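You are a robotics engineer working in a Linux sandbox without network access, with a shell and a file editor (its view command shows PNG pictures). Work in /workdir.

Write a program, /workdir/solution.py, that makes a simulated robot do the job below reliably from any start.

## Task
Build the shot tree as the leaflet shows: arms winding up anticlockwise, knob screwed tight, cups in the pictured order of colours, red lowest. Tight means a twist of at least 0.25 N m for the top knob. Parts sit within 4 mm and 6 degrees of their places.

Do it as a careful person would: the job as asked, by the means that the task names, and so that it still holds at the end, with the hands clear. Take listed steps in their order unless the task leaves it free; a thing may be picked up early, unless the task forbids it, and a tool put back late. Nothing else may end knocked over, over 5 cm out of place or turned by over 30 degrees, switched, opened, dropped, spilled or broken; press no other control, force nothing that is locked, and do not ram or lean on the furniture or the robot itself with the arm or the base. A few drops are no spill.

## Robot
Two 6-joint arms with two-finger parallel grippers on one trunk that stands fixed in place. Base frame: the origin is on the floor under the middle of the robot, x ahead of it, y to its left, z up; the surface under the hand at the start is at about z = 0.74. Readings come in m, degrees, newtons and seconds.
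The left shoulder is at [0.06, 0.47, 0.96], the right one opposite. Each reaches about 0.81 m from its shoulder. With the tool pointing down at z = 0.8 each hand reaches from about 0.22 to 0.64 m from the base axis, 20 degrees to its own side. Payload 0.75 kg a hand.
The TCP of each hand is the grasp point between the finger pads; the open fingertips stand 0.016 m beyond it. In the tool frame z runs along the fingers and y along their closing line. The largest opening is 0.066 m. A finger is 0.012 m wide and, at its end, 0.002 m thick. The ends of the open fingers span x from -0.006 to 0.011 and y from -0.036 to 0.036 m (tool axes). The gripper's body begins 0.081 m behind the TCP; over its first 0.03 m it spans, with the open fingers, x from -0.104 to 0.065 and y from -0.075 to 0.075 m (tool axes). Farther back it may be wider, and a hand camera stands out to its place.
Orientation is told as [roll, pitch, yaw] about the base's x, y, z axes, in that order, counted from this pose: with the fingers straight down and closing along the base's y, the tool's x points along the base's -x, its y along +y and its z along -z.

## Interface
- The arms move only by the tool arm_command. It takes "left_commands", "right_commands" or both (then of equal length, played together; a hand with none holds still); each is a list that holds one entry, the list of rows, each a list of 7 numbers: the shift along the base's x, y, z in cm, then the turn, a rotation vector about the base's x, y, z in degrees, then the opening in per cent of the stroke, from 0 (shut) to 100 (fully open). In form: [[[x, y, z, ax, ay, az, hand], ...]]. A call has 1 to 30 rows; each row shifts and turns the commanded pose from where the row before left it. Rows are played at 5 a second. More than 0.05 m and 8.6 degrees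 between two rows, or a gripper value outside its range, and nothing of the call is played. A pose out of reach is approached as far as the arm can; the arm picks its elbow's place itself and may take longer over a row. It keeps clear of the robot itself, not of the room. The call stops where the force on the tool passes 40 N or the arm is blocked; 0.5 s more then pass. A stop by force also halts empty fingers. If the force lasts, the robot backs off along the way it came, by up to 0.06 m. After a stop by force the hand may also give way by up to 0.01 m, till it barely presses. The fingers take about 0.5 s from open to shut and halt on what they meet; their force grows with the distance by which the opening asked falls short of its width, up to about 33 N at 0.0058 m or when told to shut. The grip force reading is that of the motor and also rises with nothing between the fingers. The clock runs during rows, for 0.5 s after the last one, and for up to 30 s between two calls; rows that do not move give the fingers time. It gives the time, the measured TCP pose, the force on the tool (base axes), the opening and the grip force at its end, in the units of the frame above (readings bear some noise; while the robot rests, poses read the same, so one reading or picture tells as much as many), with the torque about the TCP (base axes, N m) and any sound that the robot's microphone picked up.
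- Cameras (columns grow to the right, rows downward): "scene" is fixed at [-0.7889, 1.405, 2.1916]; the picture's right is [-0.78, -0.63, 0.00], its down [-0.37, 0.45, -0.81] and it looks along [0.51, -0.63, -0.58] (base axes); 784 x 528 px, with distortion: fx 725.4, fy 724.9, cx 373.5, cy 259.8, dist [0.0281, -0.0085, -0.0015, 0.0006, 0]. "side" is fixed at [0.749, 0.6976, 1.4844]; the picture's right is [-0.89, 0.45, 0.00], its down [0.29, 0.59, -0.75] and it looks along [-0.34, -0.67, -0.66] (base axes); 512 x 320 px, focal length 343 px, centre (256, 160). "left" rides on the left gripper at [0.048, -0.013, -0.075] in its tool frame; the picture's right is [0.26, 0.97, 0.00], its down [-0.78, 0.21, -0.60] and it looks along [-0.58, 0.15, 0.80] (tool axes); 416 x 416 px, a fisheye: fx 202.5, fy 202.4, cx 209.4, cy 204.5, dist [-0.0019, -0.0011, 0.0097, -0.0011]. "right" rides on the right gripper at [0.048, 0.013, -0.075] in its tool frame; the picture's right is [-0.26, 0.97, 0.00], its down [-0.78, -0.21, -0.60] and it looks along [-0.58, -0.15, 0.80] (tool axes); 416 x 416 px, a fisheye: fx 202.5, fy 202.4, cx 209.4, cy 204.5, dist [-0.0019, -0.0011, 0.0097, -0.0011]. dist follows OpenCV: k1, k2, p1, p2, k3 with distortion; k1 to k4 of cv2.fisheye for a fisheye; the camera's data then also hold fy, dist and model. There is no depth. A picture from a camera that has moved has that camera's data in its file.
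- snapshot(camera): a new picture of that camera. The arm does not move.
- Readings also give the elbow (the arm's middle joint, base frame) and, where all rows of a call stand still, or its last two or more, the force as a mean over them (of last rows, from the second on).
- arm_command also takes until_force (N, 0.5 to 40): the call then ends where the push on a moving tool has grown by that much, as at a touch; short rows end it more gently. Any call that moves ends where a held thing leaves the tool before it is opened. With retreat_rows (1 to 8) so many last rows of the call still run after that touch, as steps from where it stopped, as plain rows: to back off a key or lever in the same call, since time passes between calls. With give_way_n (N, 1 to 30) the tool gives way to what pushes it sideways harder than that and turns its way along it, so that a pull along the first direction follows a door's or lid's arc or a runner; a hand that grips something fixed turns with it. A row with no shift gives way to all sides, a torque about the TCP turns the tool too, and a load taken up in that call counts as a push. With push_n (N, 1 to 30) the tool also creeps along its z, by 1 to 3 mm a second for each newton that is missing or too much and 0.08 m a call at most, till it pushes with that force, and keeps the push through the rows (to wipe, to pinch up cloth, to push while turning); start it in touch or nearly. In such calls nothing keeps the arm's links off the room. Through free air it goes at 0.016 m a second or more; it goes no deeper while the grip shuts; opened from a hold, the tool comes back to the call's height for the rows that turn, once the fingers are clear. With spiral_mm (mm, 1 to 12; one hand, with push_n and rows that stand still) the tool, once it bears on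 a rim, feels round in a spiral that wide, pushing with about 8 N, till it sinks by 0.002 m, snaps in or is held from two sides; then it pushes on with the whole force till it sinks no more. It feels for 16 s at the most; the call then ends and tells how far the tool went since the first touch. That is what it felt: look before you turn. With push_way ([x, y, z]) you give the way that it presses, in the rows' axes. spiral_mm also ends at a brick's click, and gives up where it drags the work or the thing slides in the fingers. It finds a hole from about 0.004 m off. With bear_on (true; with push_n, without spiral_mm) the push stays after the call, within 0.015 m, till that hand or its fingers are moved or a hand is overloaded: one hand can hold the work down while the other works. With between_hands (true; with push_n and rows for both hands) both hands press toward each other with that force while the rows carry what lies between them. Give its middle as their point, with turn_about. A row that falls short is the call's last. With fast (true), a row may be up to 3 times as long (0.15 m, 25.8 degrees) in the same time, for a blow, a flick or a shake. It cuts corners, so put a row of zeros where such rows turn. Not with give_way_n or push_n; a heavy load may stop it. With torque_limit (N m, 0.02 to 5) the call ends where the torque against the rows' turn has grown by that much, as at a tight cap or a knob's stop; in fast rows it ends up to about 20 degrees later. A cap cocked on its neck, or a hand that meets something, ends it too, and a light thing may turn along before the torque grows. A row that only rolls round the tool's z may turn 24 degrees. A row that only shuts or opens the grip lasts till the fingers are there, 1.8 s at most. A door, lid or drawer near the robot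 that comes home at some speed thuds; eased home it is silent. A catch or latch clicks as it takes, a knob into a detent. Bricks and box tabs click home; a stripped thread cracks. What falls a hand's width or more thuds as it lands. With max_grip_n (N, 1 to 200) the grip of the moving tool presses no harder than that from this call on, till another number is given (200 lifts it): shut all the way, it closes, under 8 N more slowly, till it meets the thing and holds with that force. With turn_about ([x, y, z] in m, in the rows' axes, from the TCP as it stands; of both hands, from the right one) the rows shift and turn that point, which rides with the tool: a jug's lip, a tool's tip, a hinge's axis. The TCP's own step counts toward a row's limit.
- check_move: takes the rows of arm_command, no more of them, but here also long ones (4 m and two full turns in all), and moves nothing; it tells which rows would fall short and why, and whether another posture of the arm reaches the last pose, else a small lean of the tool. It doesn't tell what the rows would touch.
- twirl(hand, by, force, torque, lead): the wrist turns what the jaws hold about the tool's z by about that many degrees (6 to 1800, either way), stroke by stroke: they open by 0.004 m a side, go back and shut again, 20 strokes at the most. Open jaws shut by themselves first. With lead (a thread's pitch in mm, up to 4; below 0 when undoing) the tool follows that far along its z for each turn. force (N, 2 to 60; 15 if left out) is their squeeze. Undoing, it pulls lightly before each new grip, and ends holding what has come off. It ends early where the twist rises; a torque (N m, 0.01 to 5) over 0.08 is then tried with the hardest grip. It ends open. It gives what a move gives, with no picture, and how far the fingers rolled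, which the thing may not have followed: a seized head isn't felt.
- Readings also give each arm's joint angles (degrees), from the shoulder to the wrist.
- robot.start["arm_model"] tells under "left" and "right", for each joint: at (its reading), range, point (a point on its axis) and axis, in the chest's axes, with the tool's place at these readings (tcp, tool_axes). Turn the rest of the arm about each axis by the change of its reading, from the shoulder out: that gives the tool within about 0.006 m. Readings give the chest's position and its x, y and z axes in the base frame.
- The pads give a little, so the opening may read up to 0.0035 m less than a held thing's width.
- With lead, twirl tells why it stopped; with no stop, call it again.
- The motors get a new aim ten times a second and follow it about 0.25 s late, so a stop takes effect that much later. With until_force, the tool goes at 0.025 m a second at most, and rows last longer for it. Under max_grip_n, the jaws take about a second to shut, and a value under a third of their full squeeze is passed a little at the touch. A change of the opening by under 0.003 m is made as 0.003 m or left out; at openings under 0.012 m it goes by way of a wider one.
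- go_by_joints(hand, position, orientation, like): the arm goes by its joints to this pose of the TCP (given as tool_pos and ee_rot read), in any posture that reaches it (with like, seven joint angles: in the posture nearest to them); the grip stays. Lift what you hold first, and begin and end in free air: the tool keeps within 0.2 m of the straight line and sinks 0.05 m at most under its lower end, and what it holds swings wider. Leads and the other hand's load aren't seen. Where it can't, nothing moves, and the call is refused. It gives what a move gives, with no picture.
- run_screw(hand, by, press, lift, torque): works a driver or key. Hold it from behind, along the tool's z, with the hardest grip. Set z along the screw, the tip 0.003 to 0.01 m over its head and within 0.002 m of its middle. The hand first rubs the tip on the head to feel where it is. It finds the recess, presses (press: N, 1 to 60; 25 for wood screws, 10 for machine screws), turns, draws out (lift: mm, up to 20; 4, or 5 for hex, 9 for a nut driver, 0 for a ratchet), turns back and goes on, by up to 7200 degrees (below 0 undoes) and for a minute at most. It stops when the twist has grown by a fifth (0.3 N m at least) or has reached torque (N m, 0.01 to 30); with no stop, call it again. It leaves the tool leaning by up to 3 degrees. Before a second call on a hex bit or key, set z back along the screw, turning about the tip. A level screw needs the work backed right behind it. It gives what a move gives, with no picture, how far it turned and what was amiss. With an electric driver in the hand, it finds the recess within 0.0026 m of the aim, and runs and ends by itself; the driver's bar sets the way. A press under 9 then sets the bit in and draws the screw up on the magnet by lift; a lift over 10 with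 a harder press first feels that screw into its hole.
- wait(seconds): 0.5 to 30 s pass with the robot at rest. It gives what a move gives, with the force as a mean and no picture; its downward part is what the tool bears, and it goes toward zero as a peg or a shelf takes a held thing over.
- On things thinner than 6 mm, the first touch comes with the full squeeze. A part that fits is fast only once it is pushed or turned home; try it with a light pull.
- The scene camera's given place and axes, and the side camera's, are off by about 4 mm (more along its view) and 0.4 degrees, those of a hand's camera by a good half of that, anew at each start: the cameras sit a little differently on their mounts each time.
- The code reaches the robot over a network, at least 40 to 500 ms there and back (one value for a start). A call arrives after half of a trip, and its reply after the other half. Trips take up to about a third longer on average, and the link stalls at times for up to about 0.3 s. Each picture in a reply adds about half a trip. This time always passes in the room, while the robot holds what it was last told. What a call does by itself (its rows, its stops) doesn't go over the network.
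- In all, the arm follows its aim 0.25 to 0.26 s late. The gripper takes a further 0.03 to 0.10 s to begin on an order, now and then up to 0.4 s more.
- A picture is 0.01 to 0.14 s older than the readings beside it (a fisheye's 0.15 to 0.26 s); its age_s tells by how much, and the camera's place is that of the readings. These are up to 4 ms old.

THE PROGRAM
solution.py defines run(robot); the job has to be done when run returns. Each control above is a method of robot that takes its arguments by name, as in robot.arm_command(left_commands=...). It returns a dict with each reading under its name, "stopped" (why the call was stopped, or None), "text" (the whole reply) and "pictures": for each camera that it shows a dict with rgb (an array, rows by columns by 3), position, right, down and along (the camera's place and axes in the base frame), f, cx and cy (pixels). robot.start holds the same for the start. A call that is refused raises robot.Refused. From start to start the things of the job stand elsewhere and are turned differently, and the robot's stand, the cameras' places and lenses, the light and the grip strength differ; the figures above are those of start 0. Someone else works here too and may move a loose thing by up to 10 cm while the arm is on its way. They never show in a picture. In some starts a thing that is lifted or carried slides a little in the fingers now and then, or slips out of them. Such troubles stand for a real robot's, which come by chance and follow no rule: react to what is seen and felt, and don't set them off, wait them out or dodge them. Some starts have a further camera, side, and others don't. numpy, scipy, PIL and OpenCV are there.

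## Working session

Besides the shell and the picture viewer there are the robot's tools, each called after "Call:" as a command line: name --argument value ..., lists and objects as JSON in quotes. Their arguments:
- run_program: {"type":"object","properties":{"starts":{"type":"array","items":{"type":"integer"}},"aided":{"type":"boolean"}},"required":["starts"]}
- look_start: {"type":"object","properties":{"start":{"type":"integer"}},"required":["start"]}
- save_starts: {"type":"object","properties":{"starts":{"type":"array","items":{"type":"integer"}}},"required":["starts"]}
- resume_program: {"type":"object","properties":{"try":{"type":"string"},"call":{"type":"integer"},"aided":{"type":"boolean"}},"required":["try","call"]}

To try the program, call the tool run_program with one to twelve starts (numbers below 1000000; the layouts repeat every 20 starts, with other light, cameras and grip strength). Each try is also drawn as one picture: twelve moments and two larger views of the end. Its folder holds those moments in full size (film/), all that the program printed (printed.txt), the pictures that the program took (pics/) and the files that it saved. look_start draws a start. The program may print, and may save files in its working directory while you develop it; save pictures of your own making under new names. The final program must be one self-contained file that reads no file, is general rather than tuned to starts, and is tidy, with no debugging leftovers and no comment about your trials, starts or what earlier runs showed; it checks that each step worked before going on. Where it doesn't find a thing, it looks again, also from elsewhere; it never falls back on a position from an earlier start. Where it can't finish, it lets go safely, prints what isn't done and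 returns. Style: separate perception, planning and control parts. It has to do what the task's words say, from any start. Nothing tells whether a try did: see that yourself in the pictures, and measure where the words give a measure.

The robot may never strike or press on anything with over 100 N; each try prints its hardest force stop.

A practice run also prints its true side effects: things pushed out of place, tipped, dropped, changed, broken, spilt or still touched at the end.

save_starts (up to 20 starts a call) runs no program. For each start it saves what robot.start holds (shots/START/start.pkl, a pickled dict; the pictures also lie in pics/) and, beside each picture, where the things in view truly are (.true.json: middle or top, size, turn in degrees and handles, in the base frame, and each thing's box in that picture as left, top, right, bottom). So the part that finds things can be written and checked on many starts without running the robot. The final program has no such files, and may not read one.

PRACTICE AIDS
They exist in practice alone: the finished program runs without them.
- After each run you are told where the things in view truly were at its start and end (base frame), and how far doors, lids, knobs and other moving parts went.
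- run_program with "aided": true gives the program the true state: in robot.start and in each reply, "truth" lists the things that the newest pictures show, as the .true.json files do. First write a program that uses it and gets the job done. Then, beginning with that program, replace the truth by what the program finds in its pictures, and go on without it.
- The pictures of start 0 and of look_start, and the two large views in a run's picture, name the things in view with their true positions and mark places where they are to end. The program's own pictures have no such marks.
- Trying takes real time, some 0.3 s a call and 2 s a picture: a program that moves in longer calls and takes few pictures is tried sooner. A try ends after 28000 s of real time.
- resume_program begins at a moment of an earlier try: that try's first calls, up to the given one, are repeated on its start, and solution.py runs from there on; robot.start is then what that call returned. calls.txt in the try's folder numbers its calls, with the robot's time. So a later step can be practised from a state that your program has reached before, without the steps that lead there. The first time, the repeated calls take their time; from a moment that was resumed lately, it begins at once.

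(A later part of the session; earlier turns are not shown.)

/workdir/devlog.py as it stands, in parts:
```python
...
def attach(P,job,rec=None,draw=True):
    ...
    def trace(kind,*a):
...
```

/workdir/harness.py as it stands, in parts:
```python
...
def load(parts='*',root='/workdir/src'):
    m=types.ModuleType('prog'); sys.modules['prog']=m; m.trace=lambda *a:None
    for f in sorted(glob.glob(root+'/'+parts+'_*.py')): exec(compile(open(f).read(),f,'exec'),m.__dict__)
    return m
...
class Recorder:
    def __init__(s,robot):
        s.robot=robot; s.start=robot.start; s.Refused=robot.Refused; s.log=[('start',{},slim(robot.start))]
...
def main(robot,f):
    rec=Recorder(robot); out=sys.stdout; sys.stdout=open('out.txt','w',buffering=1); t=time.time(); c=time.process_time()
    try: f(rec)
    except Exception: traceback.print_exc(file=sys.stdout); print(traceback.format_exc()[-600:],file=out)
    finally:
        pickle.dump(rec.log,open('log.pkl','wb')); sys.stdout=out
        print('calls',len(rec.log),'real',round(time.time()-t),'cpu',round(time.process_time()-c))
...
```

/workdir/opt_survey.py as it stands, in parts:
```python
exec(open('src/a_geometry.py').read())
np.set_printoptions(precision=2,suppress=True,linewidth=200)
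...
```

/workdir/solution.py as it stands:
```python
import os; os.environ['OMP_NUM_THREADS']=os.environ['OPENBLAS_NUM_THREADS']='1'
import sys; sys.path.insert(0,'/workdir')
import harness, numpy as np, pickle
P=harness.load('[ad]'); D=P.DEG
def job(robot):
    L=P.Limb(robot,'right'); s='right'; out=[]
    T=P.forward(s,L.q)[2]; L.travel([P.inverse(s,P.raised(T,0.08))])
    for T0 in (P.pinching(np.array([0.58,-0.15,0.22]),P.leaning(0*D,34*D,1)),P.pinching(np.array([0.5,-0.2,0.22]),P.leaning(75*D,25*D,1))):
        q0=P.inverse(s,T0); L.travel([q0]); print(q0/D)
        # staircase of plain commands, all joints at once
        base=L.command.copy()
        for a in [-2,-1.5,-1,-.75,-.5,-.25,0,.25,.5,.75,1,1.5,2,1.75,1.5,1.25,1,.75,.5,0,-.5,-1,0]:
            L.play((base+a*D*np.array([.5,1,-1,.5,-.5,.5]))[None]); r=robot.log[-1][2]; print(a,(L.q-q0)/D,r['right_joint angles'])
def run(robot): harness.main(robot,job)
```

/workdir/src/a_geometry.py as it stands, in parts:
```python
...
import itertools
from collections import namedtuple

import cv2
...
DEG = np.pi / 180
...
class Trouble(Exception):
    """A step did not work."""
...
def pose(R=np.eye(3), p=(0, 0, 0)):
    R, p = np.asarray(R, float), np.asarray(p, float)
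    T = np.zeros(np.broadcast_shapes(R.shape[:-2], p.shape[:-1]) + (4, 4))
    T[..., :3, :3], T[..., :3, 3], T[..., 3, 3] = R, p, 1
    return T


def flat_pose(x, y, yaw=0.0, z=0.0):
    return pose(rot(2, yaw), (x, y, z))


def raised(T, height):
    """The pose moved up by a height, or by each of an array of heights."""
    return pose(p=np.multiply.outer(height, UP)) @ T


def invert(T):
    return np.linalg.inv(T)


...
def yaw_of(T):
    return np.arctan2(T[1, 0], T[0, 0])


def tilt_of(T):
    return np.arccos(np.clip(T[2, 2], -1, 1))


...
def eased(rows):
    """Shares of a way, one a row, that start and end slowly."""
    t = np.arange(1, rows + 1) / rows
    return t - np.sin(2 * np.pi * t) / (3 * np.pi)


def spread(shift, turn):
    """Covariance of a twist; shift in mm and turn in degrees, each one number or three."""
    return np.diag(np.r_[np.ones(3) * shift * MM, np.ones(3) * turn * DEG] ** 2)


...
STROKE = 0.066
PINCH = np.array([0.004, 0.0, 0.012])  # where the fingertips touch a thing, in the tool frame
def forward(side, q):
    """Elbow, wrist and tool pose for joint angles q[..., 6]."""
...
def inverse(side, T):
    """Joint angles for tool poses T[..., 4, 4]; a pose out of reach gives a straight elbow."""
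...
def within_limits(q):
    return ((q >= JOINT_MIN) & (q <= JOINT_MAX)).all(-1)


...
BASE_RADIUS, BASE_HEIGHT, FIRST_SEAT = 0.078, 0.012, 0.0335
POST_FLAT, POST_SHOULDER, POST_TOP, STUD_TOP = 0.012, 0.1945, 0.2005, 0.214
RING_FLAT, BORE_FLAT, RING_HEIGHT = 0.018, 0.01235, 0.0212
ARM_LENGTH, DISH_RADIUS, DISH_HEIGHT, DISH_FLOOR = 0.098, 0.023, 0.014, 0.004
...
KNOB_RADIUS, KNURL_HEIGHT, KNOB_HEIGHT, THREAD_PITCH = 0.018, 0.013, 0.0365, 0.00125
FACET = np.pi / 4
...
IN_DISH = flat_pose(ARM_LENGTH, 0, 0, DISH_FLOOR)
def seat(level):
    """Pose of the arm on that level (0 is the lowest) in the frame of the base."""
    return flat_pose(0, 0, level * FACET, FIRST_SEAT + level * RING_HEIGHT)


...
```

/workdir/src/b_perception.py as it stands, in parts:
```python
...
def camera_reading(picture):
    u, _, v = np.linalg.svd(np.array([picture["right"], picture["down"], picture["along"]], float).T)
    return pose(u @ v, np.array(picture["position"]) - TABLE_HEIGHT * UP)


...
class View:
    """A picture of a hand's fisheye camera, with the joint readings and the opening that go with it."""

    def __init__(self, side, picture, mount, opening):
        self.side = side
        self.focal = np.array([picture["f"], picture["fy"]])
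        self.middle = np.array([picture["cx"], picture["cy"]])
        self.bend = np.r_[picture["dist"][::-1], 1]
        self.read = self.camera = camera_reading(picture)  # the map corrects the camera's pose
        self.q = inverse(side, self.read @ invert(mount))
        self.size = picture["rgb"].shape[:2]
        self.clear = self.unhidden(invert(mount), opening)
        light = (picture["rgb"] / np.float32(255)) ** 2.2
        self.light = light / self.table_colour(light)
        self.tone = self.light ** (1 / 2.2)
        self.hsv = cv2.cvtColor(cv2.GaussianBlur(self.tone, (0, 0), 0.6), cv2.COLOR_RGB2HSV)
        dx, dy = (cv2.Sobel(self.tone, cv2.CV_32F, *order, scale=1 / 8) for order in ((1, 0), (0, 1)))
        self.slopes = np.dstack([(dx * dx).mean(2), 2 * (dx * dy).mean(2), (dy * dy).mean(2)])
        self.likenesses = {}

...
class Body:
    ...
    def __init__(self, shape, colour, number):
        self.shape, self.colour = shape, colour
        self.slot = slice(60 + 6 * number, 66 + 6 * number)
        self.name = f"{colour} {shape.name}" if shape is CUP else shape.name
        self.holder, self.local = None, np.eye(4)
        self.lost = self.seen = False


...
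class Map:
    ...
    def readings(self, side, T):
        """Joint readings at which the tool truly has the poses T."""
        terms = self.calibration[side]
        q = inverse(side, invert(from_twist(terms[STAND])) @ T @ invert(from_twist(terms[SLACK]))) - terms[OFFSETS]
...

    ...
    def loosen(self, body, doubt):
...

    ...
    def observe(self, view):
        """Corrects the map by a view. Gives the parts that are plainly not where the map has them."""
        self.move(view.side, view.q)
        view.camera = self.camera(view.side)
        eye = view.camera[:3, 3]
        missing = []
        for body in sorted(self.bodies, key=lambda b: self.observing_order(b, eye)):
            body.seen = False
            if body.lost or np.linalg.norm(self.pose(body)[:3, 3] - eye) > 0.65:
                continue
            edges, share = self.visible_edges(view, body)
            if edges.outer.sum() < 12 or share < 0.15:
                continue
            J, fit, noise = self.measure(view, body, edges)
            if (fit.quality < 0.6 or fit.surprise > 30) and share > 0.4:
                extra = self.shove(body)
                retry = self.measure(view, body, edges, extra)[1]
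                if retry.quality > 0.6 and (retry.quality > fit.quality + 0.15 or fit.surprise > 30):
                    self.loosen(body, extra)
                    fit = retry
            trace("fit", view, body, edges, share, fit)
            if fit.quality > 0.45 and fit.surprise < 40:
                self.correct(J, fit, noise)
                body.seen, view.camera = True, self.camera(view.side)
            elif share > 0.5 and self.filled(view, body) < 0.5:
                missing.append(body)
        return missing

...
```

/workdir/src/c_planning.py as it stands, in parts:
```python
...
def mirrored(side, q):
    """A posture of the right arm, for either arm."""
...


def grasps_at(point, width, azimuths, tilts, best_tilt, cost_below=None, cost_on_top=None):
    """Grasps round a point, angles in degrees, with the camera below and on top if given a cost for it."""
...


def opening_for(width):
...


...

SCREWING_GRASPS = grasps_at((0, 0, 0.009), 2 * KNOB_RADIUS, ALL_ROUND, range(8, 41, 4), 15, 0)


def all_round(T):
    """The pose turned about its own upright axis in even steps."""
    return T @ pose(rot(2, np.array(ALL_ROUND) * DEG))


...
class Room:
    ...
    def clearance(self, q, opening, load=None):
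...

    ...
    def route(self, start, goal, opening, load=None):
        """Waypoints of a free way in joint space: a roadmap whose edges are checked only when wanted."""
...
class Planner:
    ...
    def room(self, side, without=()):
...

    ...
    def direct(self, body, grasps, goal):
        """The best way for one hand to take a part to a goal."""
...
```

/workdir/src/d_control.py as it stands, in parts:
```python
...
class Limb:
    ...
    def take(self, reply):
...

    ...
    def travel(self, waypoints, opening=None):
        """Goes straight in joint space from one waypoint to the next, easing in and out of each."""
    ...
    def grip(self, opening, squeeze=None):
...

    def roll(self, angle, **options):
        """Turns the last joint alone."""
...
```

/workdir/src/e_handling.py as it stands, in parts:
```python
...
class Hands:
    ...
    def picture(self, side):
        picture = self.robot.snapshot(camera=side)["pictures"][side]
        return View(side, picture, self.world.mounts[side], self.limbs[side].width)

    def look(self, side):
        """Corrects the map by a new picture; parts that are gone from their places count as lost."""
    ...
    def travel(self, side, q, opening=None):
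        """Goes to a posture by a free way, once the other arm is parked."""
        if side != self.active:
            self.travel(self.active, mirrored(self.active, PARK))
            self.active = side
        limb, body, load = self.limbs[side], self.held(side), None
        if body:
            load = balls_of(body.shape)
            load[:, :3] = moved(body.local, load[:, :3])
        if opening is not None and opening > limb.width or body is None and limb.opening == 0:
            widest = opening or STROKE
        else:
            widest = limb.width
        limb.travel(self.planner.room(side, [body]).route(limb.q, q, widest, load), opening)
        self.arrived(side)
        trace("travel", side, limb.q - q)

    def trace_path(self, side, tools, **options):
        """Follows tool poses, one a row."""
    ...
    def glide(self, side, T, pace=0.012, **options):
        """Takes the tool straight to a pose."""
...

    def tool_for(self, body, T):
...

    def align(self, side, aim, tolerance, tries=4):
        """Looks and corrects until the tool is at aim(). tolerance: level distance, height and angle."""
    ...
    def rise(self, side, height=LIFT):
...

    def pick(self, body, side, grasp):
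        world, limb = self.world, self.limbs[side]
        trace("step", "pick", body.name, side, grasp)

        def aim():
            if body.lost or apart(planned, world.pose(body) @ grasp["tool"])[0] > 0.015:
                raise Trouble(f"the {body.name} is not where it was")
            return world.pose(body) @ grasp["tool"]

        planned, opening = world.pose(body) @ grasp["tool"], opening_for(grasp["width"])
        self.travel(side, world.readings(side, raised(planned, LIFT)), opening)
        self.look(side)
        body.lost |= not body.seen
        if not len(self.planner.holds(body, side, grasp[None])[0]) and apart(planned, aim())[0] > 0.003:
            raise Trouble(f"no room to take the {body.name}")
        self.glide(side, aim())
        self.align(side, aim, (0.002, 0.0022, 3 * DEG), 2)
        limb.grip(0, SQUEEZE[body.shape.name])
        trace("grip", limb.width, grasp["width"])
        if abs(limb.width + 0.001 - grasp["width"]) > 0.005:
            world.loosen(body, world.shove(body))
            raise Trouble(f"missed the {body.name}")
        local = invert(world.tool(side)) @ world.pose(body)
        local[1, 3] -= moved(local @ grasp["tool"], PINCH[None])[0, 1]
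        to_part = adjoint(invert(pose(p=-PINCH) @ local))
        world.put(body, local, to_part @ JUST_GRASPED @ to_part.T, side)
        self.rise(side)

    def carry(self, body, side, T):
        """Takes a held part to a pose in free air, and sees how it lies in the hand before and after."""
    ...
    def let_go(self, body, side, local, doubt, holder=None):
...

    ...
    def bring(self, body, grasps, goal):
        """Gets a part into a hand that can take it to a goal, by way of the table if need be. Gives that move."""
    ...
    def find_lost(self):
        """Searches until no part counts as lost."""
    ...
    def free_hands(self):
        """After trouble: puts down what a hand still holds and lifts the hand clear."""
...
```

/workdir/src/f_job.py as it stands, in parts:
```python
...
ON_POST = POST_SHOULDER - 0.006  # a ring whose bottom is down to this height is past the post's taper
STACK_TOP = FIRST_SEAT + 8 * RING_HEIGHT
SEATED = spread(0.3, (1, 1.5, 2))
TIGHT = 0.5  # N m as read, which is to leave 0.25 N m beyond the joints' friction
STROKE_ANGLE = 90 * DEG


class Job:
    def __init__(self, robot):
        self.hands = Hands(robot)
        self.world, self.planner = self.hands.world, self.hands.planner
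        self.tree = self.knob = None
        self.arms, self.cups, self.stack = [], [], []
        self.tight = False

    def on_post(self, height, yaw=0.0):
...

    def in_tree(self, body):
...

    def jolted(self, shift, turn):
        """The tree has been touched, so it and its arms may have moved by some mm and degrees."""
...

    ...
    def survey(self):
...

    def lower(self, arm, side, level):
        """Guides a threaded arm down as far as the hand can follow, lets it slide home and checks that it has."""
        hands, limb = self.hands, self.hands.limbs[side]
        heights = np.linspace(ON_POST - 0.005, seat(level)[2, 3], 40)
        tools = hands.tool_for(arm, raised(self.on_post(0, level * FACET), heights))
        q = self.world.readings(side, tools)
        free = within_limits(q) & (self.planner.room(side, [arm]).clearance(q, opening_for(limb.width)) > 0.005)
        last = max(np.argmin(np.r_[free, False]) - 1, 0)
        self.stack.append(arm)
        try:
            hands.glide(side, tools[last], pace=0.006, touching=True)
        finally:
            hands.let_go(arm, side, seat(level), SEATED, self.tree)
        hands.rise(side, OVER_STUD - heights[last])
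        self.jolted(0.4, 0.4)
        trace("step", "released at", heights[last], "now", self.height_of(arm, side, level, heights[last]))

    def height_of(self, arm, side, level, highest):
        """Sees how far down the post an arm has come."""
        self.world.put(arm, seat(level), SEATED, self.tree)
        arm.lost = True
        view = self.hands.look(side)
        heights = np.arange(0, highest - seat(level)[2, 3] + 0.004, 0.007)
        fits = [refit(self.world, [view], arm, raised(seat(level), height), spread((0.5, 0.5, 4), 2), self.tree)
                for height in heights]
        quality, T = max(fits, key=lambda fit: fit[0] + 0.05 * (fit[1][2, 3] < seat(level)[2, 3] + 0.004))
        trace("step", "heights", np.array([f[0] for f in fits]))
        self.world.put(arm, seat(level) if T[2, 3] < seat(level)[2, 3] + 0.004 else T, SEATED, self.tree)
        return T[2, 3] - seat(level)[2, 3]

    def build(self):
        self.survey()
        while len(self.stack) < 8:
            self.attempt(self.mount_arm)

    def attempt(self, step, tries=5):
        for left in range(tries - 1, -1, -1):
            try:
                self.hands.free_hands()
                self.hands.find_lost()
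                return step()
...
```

```bash
cd /workdir; for r in 015 016 017 018 019; do ls runs/${r}_start*/ | tr '\n' ' '; echo; done; cat runs/019_start0/solution.py 2>/dev/null | head -70; tail -25 runs/019_start0/out.txt | cut -c1-230
```

```text
calls.txt film film.png log.pkl out.txt pics printed.txt solution.py 
calls.txt film film.png log.pkl out.txt pics printed.txt solution.py 
calls.txt film film.png log.pkl out.txt pics printed.txt solution.py 
calls.txt film film.png log.pkl out.txt pics printed.txt solution.py 
calls.txt film film.png log.pkl out.txt pics printed.txt solution.py 
import sys; sys.path.insert(0,'/workdir')
from dev2 import *
from f1 import tcam,fit,knob_shape,tree_shape
S=np.array([0.4653,-0.009,0.9475])
def look(d):
    d.snap('right'); c,p,G=tcam(d.log[-1]); R1,t1,u1,m1,n1=fit(c,tree_shape(),np.eye(3),np.r_[S[:2],0.7375]); R2,t2,u2,m2,n2=fit(c,knob_shape(),np.eye(3),S,wr=1e5)
    print('    LOOK tree',t1*1000,'inhand',G.T@(t2+[0,0,0.008]-p)*1000,'rel',R1.T@(t2-t1)*1000,logR(R1)/D,'%.2f %.2f'%(m1,m2)); assert np.linalg.norm(t2-S)<0.006; S[:]=t2
    return np.linalg.norm(G.T@(t2+[0,0,0.008]-p)-[0,0,0.013])
def f(d):
    L,R=d.H['left'],d.H['right']; R.g=80; S[:]=[0.4665,-0.0088,0.9425]
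    def aim(az): G=tool(az,24,0); return S+[0,0,0.005]-G[:,2]*0.013,G
    for k in range(2):
        R.line(*aim(72)); look(d); R.line(*aim(72)); look(d); R.grip(0,n=4,max_grip_n=200)
        for az in range(66,20,-6):
            R.line(*aim(az),gain=0,relax=False,hold=2); print('      T',d.r['right_ft_torque'],d.r['text'].count('crack'))
            if az%12==0: look(d)
        R.grip(80,n=3); look(d)
def run(robot): main(robot,f)
grip r p [464.55 -14.71 959.2 ] err [0. 0. 0.] [0. 0. 0.] F [5.1, 3.2, 1.1] T [-0.01, 0.44, 0.15] w 0.0349 33.0  234.4 
 r p [464.11 -14.57 959.1 ] err [-0.09 -0.36 -0.1 ] [ 0.13 -0.17  0.57] F [5.3, 5.6, 1.6] T [0.09, 0.36, 0.39] w 0.0349 33.2  235.8 
      T [0.09, 0.36, 0.39] 0
 r p [463.59 -14.37 959.  ] err [-0.13 -0.41 -0.19] [ 0.01 -0.36  0.95] F [6.2, 5.3, 1.3] T [0.06, 0.4, 0.44] w 0.0349 32.6  237.2 
      T [0.06, 0.4, 0.44] 0
    LOOK tree [465.27  -9.19 737.2 ] inhand [-1.48  0.2  10.73] rel [ -0.09  -0.09 204.62] [-0.    0.3  -1.02] 0.05 0.29
 r p [462.69 -15.22 959.1 ] err [-0.45 -1.67  0.4 ] [-0.59 -0.75  1.92] F [1.8, 1.5, -0.4] T [0.01, 0.16, 0.66] w 0.0352 32.8  238.7 
      T [0.01, 0.16, 0.66] 0
 r p [460.75 -14.86 959.23] err [-1.96 -1.65  0.54] [-0.88 -0.31  2.  ] F [-8.1, -9.9, 0.3] T [0.17, 0.21, 0.72] w 0.0356 33.6  240.1 
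      T [0.17, 0.21, 0.72] 0
    LOOK tree [464.55  -8.36 737.39] inhand [-3.71  0.6  11.65] rel [  0.15   0.05 204.64] [ 0.02  0.24 -0.65] 0.05 0.30
 r p [457.66 -11.88 959.17] err [-3.97  0.04  0.26] [-0.75 -0.18  2.2 ] F [-6.2, -6.5, 3.2] T [-0.03, 0.2, 0.57] w 0.0356 32.9  241.7 
      T [-0.03, 0.2, 0.57] 0
 r p [454.84 -10.9  958.96] err [-6.45  0.59  0.06] [-0.51  0.37  1.2 ] F [-12.0, -10.8, 0.0] T [-0.01, -0.04, 0.23] w 0.0348 32.7  243.1 
      T [-0.01, -0.04, 0.23] 0
    LOOK tree [461.93  -3.83 737.48] inhand [-6.44  0.42 12.95] rel [ -2.69  -0.79 204.14] [-0.2   1.17 -1.33] 0.08 0.25
 r p [451.77  -5.26 959.07] err [-7.06  1.29  0.57] [-0.62  0.53  0.84] F [-12.4, -11.7, 0.2] T [-0.07, 0.0, 0.07] w 0.0346 31.4  244.6 
      T [-0.07, 0.0, 0.07] 0
 r p [449.37  -2.09 959.23] err [-9.21  3.97  0.73] [-0.39  0.36  1.66] F [-13.3, -10.6, 0.5] T [0.12, 0.05, 0.4] w 0.0344 31.6  246.0 
      T [0.12, 0.05, 0.4] 0
    LOOK tree [459.09   3.93 737.99] inhand [-7.74 -8.14 13.65] rel [ -0.53  -7.67 203.92] [ 0.06  1.66 -1.94] 0.15 0.43
grip r p [454.99  -6.03 957.58] err [0. 0. 0.] [0. 0. 0.] F [-3.4, -5.2, -1.0] T [-0.09, 0.07, -0.01] w 0.0524 0.0  247.6 
    LOOK tree [458.58   3.98 737.9 ] inhand [-5.12 -0.83  9.88] rel [  0.5   -6.9  204.76] [ 0.08  1.21 -1.41] 0.10 0.37
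 r p [461.05  -9.16 960.25] err [-0.56 -0.88  0.77] [0.02 0.05 0.04] F [-0.1, -1.2, -1.1] T [-0.05, -0.03, 0.02] w 0.0524 0.1  250.4 
    LOOK tree [458.99   3.14 737.73] inhand [-5.96  5.04 13.57] rel [ -2.17  -2.75 204.52] [-0.68  0.79 -0.48] 0.08 0.32
```

```bash
cd /workdir; for r in 016 017 018; do echo "--- $r"; tail -n +7 runs/${r}_start0/solution.py | cut -c1-260; done; grep -v "^ r p\|^grip" runs/018_start0/out.txt | cut -c1-170 | tail -32; cat runs/019_start0/printed.txt | tail -12
```

```text
--- 016
def arc(R,a,b,**k):
    q=R.q(); qs=[]
    for az in np.linspace(a,b,int(abs(a-b)/8)+2)[1:]: q=R.solve(*pose(az),q); qs.append(q)
    R.follow(qs,**k); R.report(*pose(b),'arc')
def look(d,az):
    d.snap('right',str(az)); c,p,G=tcam(d.log[-1]); R1,t1,u1,m1,n1=fit(c,tree_shape(),np.eye(3),np.r_[S[az][:2],0.7375]); R2,t2,u2,m2,n2=fit(c,knob_shape(),np.eye(3),S[az],wr=1e5)
    print('    LOOK',az,'tree',t1*1000,'knob',t2*1000,'rel',R1.T@(t2-t1)*1000,logR(R1)/D,'%.2f %.2f'%(m1,m2)); assert np.linalg.norm(t2-S[az])<0.006; S[az]=t2
def f(d):
    L,R=d.H['left'],d.H['right']; R.g=75
    for i in range(32):
        arc(R,A,B); look(d,B); R.grip(0,n=3); arc(R,B,A,gain=0,relax=False); R.grip(75,n=3); look(d,A)
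def run(robot): main(robot,f)
--- 017
        a=R.c.copy(); rows=[]; p0,R0_=fk('right',a)
        for i in range(1,n+1):
            p,G=fk('right',a+(c-a)*i/n); rows.append(list((p-p0)*100)+list(logR(G@R0_.T)/D)+[100]); p0,R0_=p,G
        t=d.r['time_s']; d.r=d.robot.arm_command(right_commands=[rows],**k); R.c=c; q1=R.q(); dt=d.r['time_s']-t
        d.r=d.robot.wait(seconds=0.5); q2=R.q(); d.r=d.robot.wait(seconds=2); q3=R.q(); return (q1-c)/D,(q2-c)/D,(q3-c)/D,dt
    for j,amp in enumerate([12,8,8,25,25,25]):
        e=np.eye(6)[j]*amp*D; go(c0-e,10)
        for s,n in ((1,25),(-1,25),(1,12),(-1,12),(1,6),(-1,6),(1,3),(-1,3)):
            a,b,c,dt=go(c0+s*e,n,**({'fast':True} if n<6 else {})); print(j,'v %6.1f'%(s*2*amp/n*5),'dt %.1f'%(dt-n/5),'%.2f %.2f %.2f'%(a[j],b[j],c[j]),a-c,d.r['stopped'] or '')
        go(c0,8)
def run(robot): main(robot,f)
--- 018
    print('    LOOK tree',t1*1000,'inhand',G.T@(t2+[0,0,0.008]-p)*1000,'rel',R1.T@(t2-t1)*1000,logR(R1)/D,'%.2f %.2f'%(m1,m2)); assert np.linalg.norm(t2-S)<0.006; S[:]=t2
    return np.linalg.norm(G.T@(t2+[0,0,0.008]-p)-[0,0,0.013])
def f(d):
    L,R=d.H['left'],d.H['right']; R.g=75; G=tool(48,17,0); aim=lambda:S+[0,0,0.008]-G[:,2]*0.013
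    R.line(aim(),G); look(d); R.line(aim(),G); e=look(d)
    for i in range(20):
        if e>0.0015: R.line(aim(),G)
        z=fk('right',R.c)[1][:,2]; row=lambda a,g:[0,0,0]+list(z*a)+[g]
        for j in range(2):
            rows=[row(-22.5,68)]*2+[row(0,0)]*3+[row(22.5,0)]*4+[row(0,0)]
            d.r=d.robot.arm_command(right_commands=[rows],max_grip_n=6); r=d.r; print('F',r['right_ft_force'],'T',r['right_ft_torque'],r['right_grip_width'],r['right_gripper_force'],r['stopped'],r['time_s'],R.q()/D)
            d.r=d.robot.arm_command(right_commands=[[row(0,68)]*2+[row(-22.5,68)]*2+[row(0,68)]])
        e=look(d)
def run(robot): main(robot,f)
F [1.8, -0.4, 1.9] T [-0.01, -0.04, 0.03] 0.037 7.5 None 201.9 [47.88 45.42 38.79  0.63 79.69 46.72]
    LOOK tree [465.79  -8.13 737.82] inhand [ 0.58  1.01 15.31] rel [ -0.1   -0.01 205.5 ] [-0.01  0.27 -0.68] 0.05 0.19
F [5.5, 3.7, 6.7] T [-0.22, 0.11, 0.04] 0.0374 7.1 None 208.4 [47.85 45.21 39.33  0.9  79.34 46.77]
F [2.1, 0.8, 1.6] T [-0.07, 0.12, 0.03] 0.0362 5.1 None 213.6 [47.8  45.11 39.08  0.72 79.48 47.1 ]
    LOOK tree [465.51  -8.5  737.5 ] inhand [ 2.61  0.06 17.44] rel [  0.04   0.01 205.04] [-0.    0.28 -0.75] 0.06 0.21
F [-2.7, -3.5, -3.7] T [0.07, -0.07, 0.02] 0.0318 6.2 stopped in row 10 (right hand): the held thing left the tool; the commanded pose is now the measured one 221.1 [47.6
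F [3.6, 3.3, 5.3] T [-0.19, 0.1, 0.02] 0.0323 4.9 stopped in row 10 (right hand): the held thing left the tool; the commanded pose is now the measured one 227.4 [47.71 45
    LOOK tree [465.84  -8.49 737.8 ] inhand [-0.16  4.88 15.7 ] rel [  0.15   0.03 204.56] [-0.02  0.24 -0.73] 0.05 0.20
F [-2.8, -2.0, 0.2] T [0.08, -0.09, -0.03] 0.0348 2.9 stopped in row 10 (right hand): the held thing left the tool; the commanded pose is now the measured one 235.8 [48.0
F [1.4, 2.4, 5.7] T [-0.04, 0.08, 0.04] 0.0323 3.8 stopped in row 10 (right hand): the held thing left the tool; the commanded pose is now the measured one 241.6 [47.94 4
    LOOK tree [465.88  -8.14 737.26] inhand [-2.99  3.79 12.9 ] rel [ -0.07   0.01 204.67] [ 0.01  0.26 -0.91] 0.07 0.22
F [-0.9, -1.2, 1.1] T [-0.03, -0.03, 0.02] 0.0319 7.7 stopped in row 10 (right hand): the held thing left the tool; the commanded pose is now the measured one 248.7 [48.0
F [-1.1, -1.8, 0.1] T [-0.11, -0.1, -0.02] 0.0314 6.0 stopped in row 10 (right hand): the held thing left the tool; the commanded pose is now the measured one 254.6 [48.2
    LOOK tree [465.49  -6.8  737.34] inhand [-3.77  1.18 17.59] rel [  0.13  -0.04 204.61] [-0.05  0.22 -0.74] 0.06 0.22
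F [0.5, -0.1, 1.5] T [-0.16, 0.06, 0.03] 0.0322 4.1 stopped in row 10 (right hand): the held thing left the tool; the commanded pose is now the measured one 261.6 [48.46 
F [2.1, 4.4, 0.9] T [-0.2, 0.1, 0.01] 0.0313 5.7 stopped in row 10 (right hand): the held thing left the tool; the commanded pose is now the measured one 267.5 [48.49 44.
    LOOK tree [464.52  -4.42 737.45] inhand [-4.04  2.57 20.98] rel [  0.57   0.24 204.64] [ 0.03 -0.02 -0.73] 0.06 0.18
F [-1.3, -1.1, 0.6] T [-0.05, 0.03, 0.05] 0.0362 4.4 None 274.5 [48.81 45.37 39.41  0.7  80.24 46.7 ]
F [-3.8, -5.0, -3.1] T [-0.03, -0.09, 0.1] 0.0362 5.3 None 280.2 [48.8  45.   39.92  0.63 79.82 46.35]
    LOOK tree [464.3   -4.99 737.53] inhand [-2.35 -2.24 15.67] rel [  0.23  -0.04 204.69] [-0.03  0.17 -0.75] 0.06 0.23
F [1.3, -1.6, 4.6] T [-0.25, 0.12, -0.06] 0.0322 6.1 None 287.5 [48.29 45.   38.96  0.59 80.13 47.16]
F [0.0, -0.9, 0.7] T [-0.06, -0.07, -0.06] 0.0322 3.6 stopped in row 10 (right hand): the held thing left the tool; the commanded pose is now the measured one 293.7 [48.1
    LOOK tree [464.31  -4.55 737.05] inhand [-0.74  4.63 17.94] rel [  0.49   0.01 204.57] [-0.02  0.06 -0.94] 0.06 0.15
F [-2.0, -2.5, 0.1] T [-0.07, -0.08, -0.02] 0.0322 4.9 stopped in row 10 (right hand): the held thing left the tool; the commanded pose is now the measured one 301.1 [48.
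F [-5.2, -5.6, 0.6] T [0.0, -0.05, -0.03] 0.0304 5.5 stopped in row 9 (right hand): the held thing left the tool; the commanded pose is now the measured one 306.8 [48.56 
    LOOK tree [464.16  -1.16 737.34] inhand [-2.89  0.52 23.67] rel [  0.45  -0.21 204.52] [-0.16  0.16 -0.4 ] 0.06 0.18
F [-0.9, -1.3, 0.6] T [-0.02, -0.07, 0.08] 0.0367 6.0 None 314.5 [48.95 47.16 35.76  1.08 81.82 41.2 ]
F [-5.1, -1.4, -0.3] T [-0.03, 0.07, -0.02] 0.0348 4.6 None 320.3 [49.5  47.17 35.65  1.56 82.15 41.79]
    LOOK tree [461.83   6.31 736.97] inhand [-4.05 -4.14 18.48] rel [  1.27  -0.88 204.47] [ 0.63  1.11 -2.54] 0.11 0.56
F [1.1, 2.9, 0.2] T [-0.16, -0.04, 0.12] 0.0374 6.0 None 327.4 [49.19 49.11 32.5   1.11 82.9  44.05]
F [-2.1, -2.4, 0.0] T [-0.05, -0.11, 0.17] 0.0374 7.7 None 333.0 [49.23 48.86 33.14  1.1  82.57 43.79]
    LOOK tree [461.88   6.91 738.2 ] inhand [-1.38  2.11 14.15] rel [ -3.44   3.15 204.4 ] [ 0.78  1.11 -3.19] 0.12 0.21
    def run(robot): main(robot,f)
                    ~~~~^^^^^^^^^
  File "/workdir/dev2.py", line 65, in main
    try: f(d)
         ~^^^
  File "solution.py", line 13, in f
    R.line(*aim(72)); look(d); R.line(*aim(72)); look(d); R.grip(0,n=4,max_grip_n=200)
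                      ~~~~^^^
  File "solution.py", line 7, in look
    print('    LOOK tree',t1*1000,'inhand',G.T@(t2+[0,0,0.008]-p)*1000,'rel',R1.T@(t2-t1)*1000,logR(R1)/D,'%.2f %.2f'%(m1,m2)); assert np.linalg.norm(t2-S)<0.006; S[:]=t2
                                                                                                                                       ^^^^^^^^^^^^^^^^^^^^^^^^^^
AssertionError
```

```bash
cd /workdir; python - <<'E'
import re
def sub(f,a,b):
    s=open(f).read(); assert s.count(a)==1,(f,a,s.count(a)); open(f,'w').write(s.replace(a,b))
B,C,Dd,E,F=['src/'+n+'.py' for n in ('b_perception','c_planning','d_control','e_handling','f_job')]
sub(B,'''    def __init__(self, side, picture, mount, opening):
        self.side = side
''','''    def __init__(self, side, picture, mount, q, opening):
        self.side, self.q = side, q
''')
sub(B,'''        self.read = self.camera = camera_reading(picture)  # the map corrects the camera's pose
        self.q = inverse(side, self.read @ invert(mount))
''','''        self.read = self.camera = forward(side, q)[2] @ mount  # the map corrects the camera's pose
''')
sub(B,'''        self.lost = self.seen = False
''','''        self.lost = self.seen = self.sliding = False
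''')
sub(B,"if body.lost or np.linalg.norm(self.pose","if body.lost or body.sliding or np.linalg.norm(self.pose")
sub(E,'''        picture = self.robot.snapshot(camera=side)["pictures"][side]
        return View(side, picture, self.world.mounts[side], self.limbs[side].width)
''','''        limb, reply = self.limbs[side], self.robot.snapshot(camera=side)
        limb.take(reply)
        return View(side, reply["pictures"][side], self.world.mounts[side], limb.q, limb.width)
''')
sub(E,'''        if opening is not None and opening > limb.width or body is None and limb.opening == 0:
            widest = opening or STROKE
        else:
            widest = limb.width
        limb.travel(self.planner.room(side, [body]).route(limb.q, q, widest, load), opening)
''','''        limb.travel(self.planner.room(side, [body]).route(limb.q, q, max(limb.width, opening or 0), load), opening)
''')
sub(E,'''    def pick(self, body, side, grasp):
        world, limb = self.world, self.limbs[side]
        trace("step", "pick", body.name, side, grasp)

        def aim():
''','''    def reach(self, body, side, grasp):
        """Brings the open fingers round a part."""
        world = self.world
        trace("step", "reach", body.name, side, grasp)

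        def aim():
''')
sub(E,'''        self.align(side, aim, (0.002, 0.0022, 3 * DEG), 2)
        limb.grip(0,''','''        self.align(side, aim, (0.0015, 0.002, 3 * DEG), 2)

    def pick(self, body, side, grasp):
        world, limb = self.world, self.limbs[side]
        self.reach(body, side, grasp)
        limb.grip(0,''')
sub(C,'''
SCREWING_GRASPS = grasps_at((0, 0, 0.009), 2 * KNOB_RADIUS, ALL_ROUND, range(8, 41, 4), 15, 0)
''','''SCREWING_GRASPS = grasps_at((0, 0, 0.009), 2 * KNOB_RADIUS, ALL_ROUND, range(8, 41, 4), 15, 0)
# These have the knob's middle on the axis of the last joint, so that this joint alone can spin it.
SPINNING_GRASPS = grasps_at((0, 0, 0.009), 2 * KNOB_RADIUS, ALL_ROUND, range(5, 33, 2), -10, 0)
SPINNING_GRASPS["tool"] = SPINNING_GRASPS["tool"] @ flat_pose(PINCH[0], 0)
''')
s=open(F).read()
i=s.index('    def lower(self')
s=s[:i]+'''    def lower(self, arm, side, level):
        """Guides a threaded arm down as far as the hand can follow; from there it slides home by itself."""
        hands, limb = self.hands, self.hands.limbs[side]
        home = seat(level)[2, 3]
        heights = np.linspace(ON_POST - 0.005, home - 0.001, 40)
        tools = hands.tool_for(arm, raised(self.on_post(0, level * FACET), heights))
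        q = self.world.readings(side, tools)
        free = within_limits(q) & (self.planner.room(side, [arm]).clearance(q, opening_for(limb.width)) > 0.003)
        last = max(np.argmin(np.r_[free, False]) - 1, 0)
        self.stack.append(arm)
        try:
            hands.glide(side, tools[last], pace=0.006, touching=True)
            for press in (0.002, 0.005, 0.01, None) if free.all() else ():
                hands.look(side)
                trace("step", "seat", self.in_tree(arm)[2, 3] - home)
                if self.in_tree(arm)[2, 3] < home + 0.0015 or press is None:
                    break
                hands.glide(side, hands.tool_for(arm, self.on_post(home - press, level * FACET)), touching=True)
        finally:
            seated = self.in_tree(arm)[2, 3] < home + 0.0025
            hands.let_go(arm, side, seat(level), SEATED, self.tree)
        for below in [arm] if not seated else self.stack:
            below.sliding = not seated
        hands.rise(side, OVER_STUD - heights[last])
        self.jolted(0.4, 0.4)
        trace("step", "released at", heights[last], seated)

    # ---- Knob ----

    def start_knob(self):
        """Stands the knob on the stud and turns it until the thread holds it."""
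        hands, knob = self.hands, self.knob
        goal = Goal(all_round(self.on_post(ON_STUD)), 0.02, (0, -KNOB_ARC / 2, -KNOB_ARC))
        _, side, _, planned = hands.bring(knob, SCREWING_GRASPS, goal)
        yaw = yaw_of(invert(self.on_post(0)) @ planned)

        def aim(height, turn=0.0):
            return hands.tool_for(knob, self.on_post(height, yaw - turn))

        hands.carry(knob, side, self.on_post(OVER_STUD + 0.005, yaw))
        for attempt in range(4):
            hands.glide(side, aim(STUD_TOP + 0.003), pace=0.008)
            hands.align(side, lambda: aim(STUD_TOP + 0.003), (0.0006, 0.002, 1 * DEG), 6)
            pressed = ON_STUD - 0.0015 - 0.001 * attempt
            hands.glide(side, aim(pressed), pace=0.002, touching=True)
            hands.trace_path(side, np.array([aim(pressed, turn) for turn in KNOB_ARC * eased(16)]), touching=True)
            self.jolted(0.3, 0.2)
            hands.look(side)
            down = self.in_tree(knob)[2, 3]
            hands.glide(side, aim(down + 0.004, KNOB_ARC), pace=0.002, touching=True)
            hands.look(side)
            trace("step", "knob on?", down, self.in_tree(knob)[:3, 3] * 1000)
            if self.in_tree(knob)[2, 3] < min(down, ON_STUD) + 0.001:
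                hands.glide(side, aim(down, KNOB_ARC), touching=True)
                hands.let_go(knob, side, flat_pose(0, 0, 0, down), spread((0.1, 0.1, 0.7), 0.2), self.tree)
                return hands.rise(side, 0.025)
            hands.rise(side, 0.006)
        hands.rise(side, 0.02)
        raise Trouble("the knob's thread does not take")

    def reach_knob(self, grasps, turns=(0,)):
        """Brings a hand round the knob on its stud. Gives that side and a function for the tool's pose."""
        _, side, grasp, _ = self.planner.direct(self.knob, grasps, Goal(self.world.pose(self.knob)[None], 0, turns))
        if side is None:
            raise Trouble("no hand can turn the knob")
        self.hands.reach(self.knob, side, grasp)
        return side, lambda turn=0.0: self.world.pose(self.knob) @ flat_pose(0, 0, -turn) @ grasp["tool"]

    def spin_knob(self):
        """Runs the knob down its thread with light strokes of the last joint, until it resists."""
        hands, knob = self.hands, self.knob
        side, aim = self.reach_knob(SPINNING_GRASPS)
        limb, heights = hands.limbs[side], [knob.local[2, 3]]
        limb.roll(-SPIN_STROKE / 2)
        while not self.knob_down:
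            limb.grip(0, 6)
            limb.roll(SPIN_STROKE, torque_limit=0.12)
            resisted = bool(limb.stopped)
            trace("step", "stroke", limb.stopped, limb.force, limb.torque, limb.width)
            limb.grip(opening_for(2 * KNOB_RADIUS))
            limb.roll(self.world.readings(side, aim())[5] - SPIN_STROKE / 2 - limb.q[5])
            knob.local = raised(knob.local, -THREAD_PITCH * SPIN_STROKE / (2 * np.pi))
            self.world.loosen(knob, spread((0, 0, 0.15), 0))
            self.jolted(0.3, 0.2)
            hands.align(side, lambda: aim() @ flat_pose(0, 0, -SPIN_STROKE / 2), (0.0012, 0.0012, 3 * DEG), 2)
            heights.append(knob.local[2, 3])
            trace("step", "knob at", heights[-1] * 1000, "tree", self.tree.local[:2, 3] * 1000, yaw_of(self.tree.local) / DEG)
            self.knob_down = (resisted and heights[-1] < KNOB_HOME + 0.0015 or heights[-1] < KNOB_HOME - 0.0003
                              or len(heights) > 6 and heights[-7] - heights[-1] < 0.0004)
        hands.rise(side, 0.025)

    def tighten_knob(self):
        """Turns the knob on with the hardest grip, in small steps about the post, until the twist is reached."""
        hands = self.hands
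        side, aim = self.reach_knob(SCREWING_GRASPS, (0, -KNOB_ARC / 2, -KNOB_ARC))
        limb = hands.limbs[side]
        for _ in range(12):
            limb.grip(0, SQUEEZE["knob"])
            turn = twist = 0.0
            while turn < KNOB_ARC and twist < TIGHT:
                turn += (8 if twist < 0.2 else 3) * DEG
                hands.glide(side, aim(turn), touching=True)
                twist = limb.torque[2]
            self.tight = twist >= TIGHT
            limb.grip(opening_for(2 * KNOB_RADIUS))
            self.jolted(0.5, 0.5)
            if self.tight:
                return hands.rise(side, 0.025)
            hands.glide(side, aim())
            hands.align(side, aim, (0.001, 0.0012, 3 * DEG), 3)
        raise Trouble("the knob does not get tight")

    # ---- Cups ----

    def in_dish(self, level):
        """Pose of a level's cup, from its place in the dish."""
        return invert(self.world.pose(self.stack[level]) @ IN_DISH) @ self.world.pose(self.cups[level])

    def is_set(self, level):
        cup, off = self.cups[level], self.in_dish(level)
        return not cup.lost and np.hypot(*off[:2, 3]) < 0.0035 and abs(off[2, 3]) < 0.003 and tilt_of(off) < 5 * DEG

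    def set_cup(self, level):
        hands, cup, arm = self.hands, self.cups[level], self.stack[level]
        _, side, _, planned = hands.bring(cup, GRASPS["cup"], Goal(all_round(self.world.pose(arm) @ IN_DISH), CUP_LIFT))
        place = IN_DISH @ flat_pose(0, 0, yaw_of(invert(self.world.pose(arm)) @ planned))

        def aim(height):
            return hands.tool_for(cup, self.world.pose(arm) @ raised(place, height))

        over_rim = DISH_HEIGHT - DISH_FLOOR + 0.005
        hands.carry(cup, side, self.world.pose(arm) @ raised(place, CUP_LIFT))
        for _ in range(4):
            hands.glide(side, aim(over_rim), pace=0.008)
            hands.align(side, lambda: aim(over_rim), (0.001, 0.0025, 1.5 * DEG))
            hands.glide(side, aim(-0.001), pace=0.003, touching=True)
            self.jolted(0.1, 0.1)
            hands.look(side)
            trace("step", "cup in?", self.in_dish(level)[:3, 3] * 1000, tilt_of(self.in_dish(level)) / DEG)
            if self.in_dish(level)[2, 3] < 0.004:
                break
        else:
            hands.rise(side, CUP_LIFT)
            raise Trouble(f"the {cup.name} does not go into its dish")
        hands.let_go(cup, side, place, spread((1.2, 1.2, 0.7), 1), arm)
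        hands.rise(side, CUP_LIFT)
        hands.look(side)
        cup.lost |= not cup.seen
        trace("step", "cup set", self.in_dish(level)[:3, 3] * 1000, tilt_of(self.in_dish(level)) / DEG)

    # ---- The whole ----

    def to_do(self):
        """The steps that are still open, in their order, each with what it is to bring about."""
        steps = [(f"arm {level + 1} on the post", self.mount_arm) for level in range(len(self.stack), 8)]
        if self.knob.holder is not self.tree:
            steps.append(("knob on the stud", self.start_knob))
        if not self.knob_down:
            steps.append(("knob screwed down", self.spin_knob))
        if not self.tight:
            steps.append(("knob tight", self.tighten_knob))
        return steps + [(f"{cup.name} in its dish", partial(self.set_cup, level)) for level, cup in enumerate(self.cups)
                        if level >= len(self.stack) or not self.is_set(level)]

    def build(self):
        self.survey()
        tries = Counter()
        while steps := self.to_do():
            name, step = steps[0]
            tries[name] += 1
            if tries[name] > MOST_TRIES:
                raise Trouble(f"gave up after {MOST_TRIES} tries")
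            trace("step", "=====", name)
            try:
                self.hands.free_hands()
                self.hands.find_lost()
                step()
            except Trouble as trouble:
                trace("step", "TROUBLE", trouble)
        self.hands.travel(self.hands.active, mirrored(self.hands.active, PARK))
'''
s=s.replace('''STROKE_ANGLE = 90 * DEG
''','''ON_STUD, KNOB_HOME = 0.212, 0.2046  # the knob's bottom at both ends of the thread
KNOB_ARC, SPIN_STROKE = 55 * DEG, 90 * DEG
CUP_LIFT = 0.035
MOST_TRIES = 3
''').replace("        self.tight = False\n","        self.knob_down = self.tight = False\n").replace('STACK_TOP = FIRST_SEAT + 8 * RING_HEIGHT\n','')
open(F,'w').write(s)
sub('src/a_geometry.py','from collections import namedtuple\n','from collections import Counter, namedtuple\nfrom functools import partial\n')
E
cat > dev_main.py <<'E'
import os; os.environ['OMP_NUM_THREADS']=os.environ['OPENBLAS_NUM_THREADS']='1'
import sys; sys.path.insert(0,'/workdir')
import harness, devlog, cv2
cv2.setNumThreads(1)
P=harness.load()
def job(robot):
    j=P.Job(robot); devlog.attach(P,j,robot); j.build()
def run(robot): harness.main(robot,job)
E
cp dev_main.py solution.py; python -c "
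import harness; P=harness.load(); print(P.SPINNING_GRASPS['cost'][:14])
g=P.SPINNING_GRASPS[6]['tool']; print(P.invert(g)@[0,0,0.009,1]*1000)"
```

```text
[0.36 0.46 0.58 0.71 0.85 1.   1.17 1.35 1.54 1.74 1.96 2.19 2.43 2.69]
[   0.    0.   12. 1000.]
```

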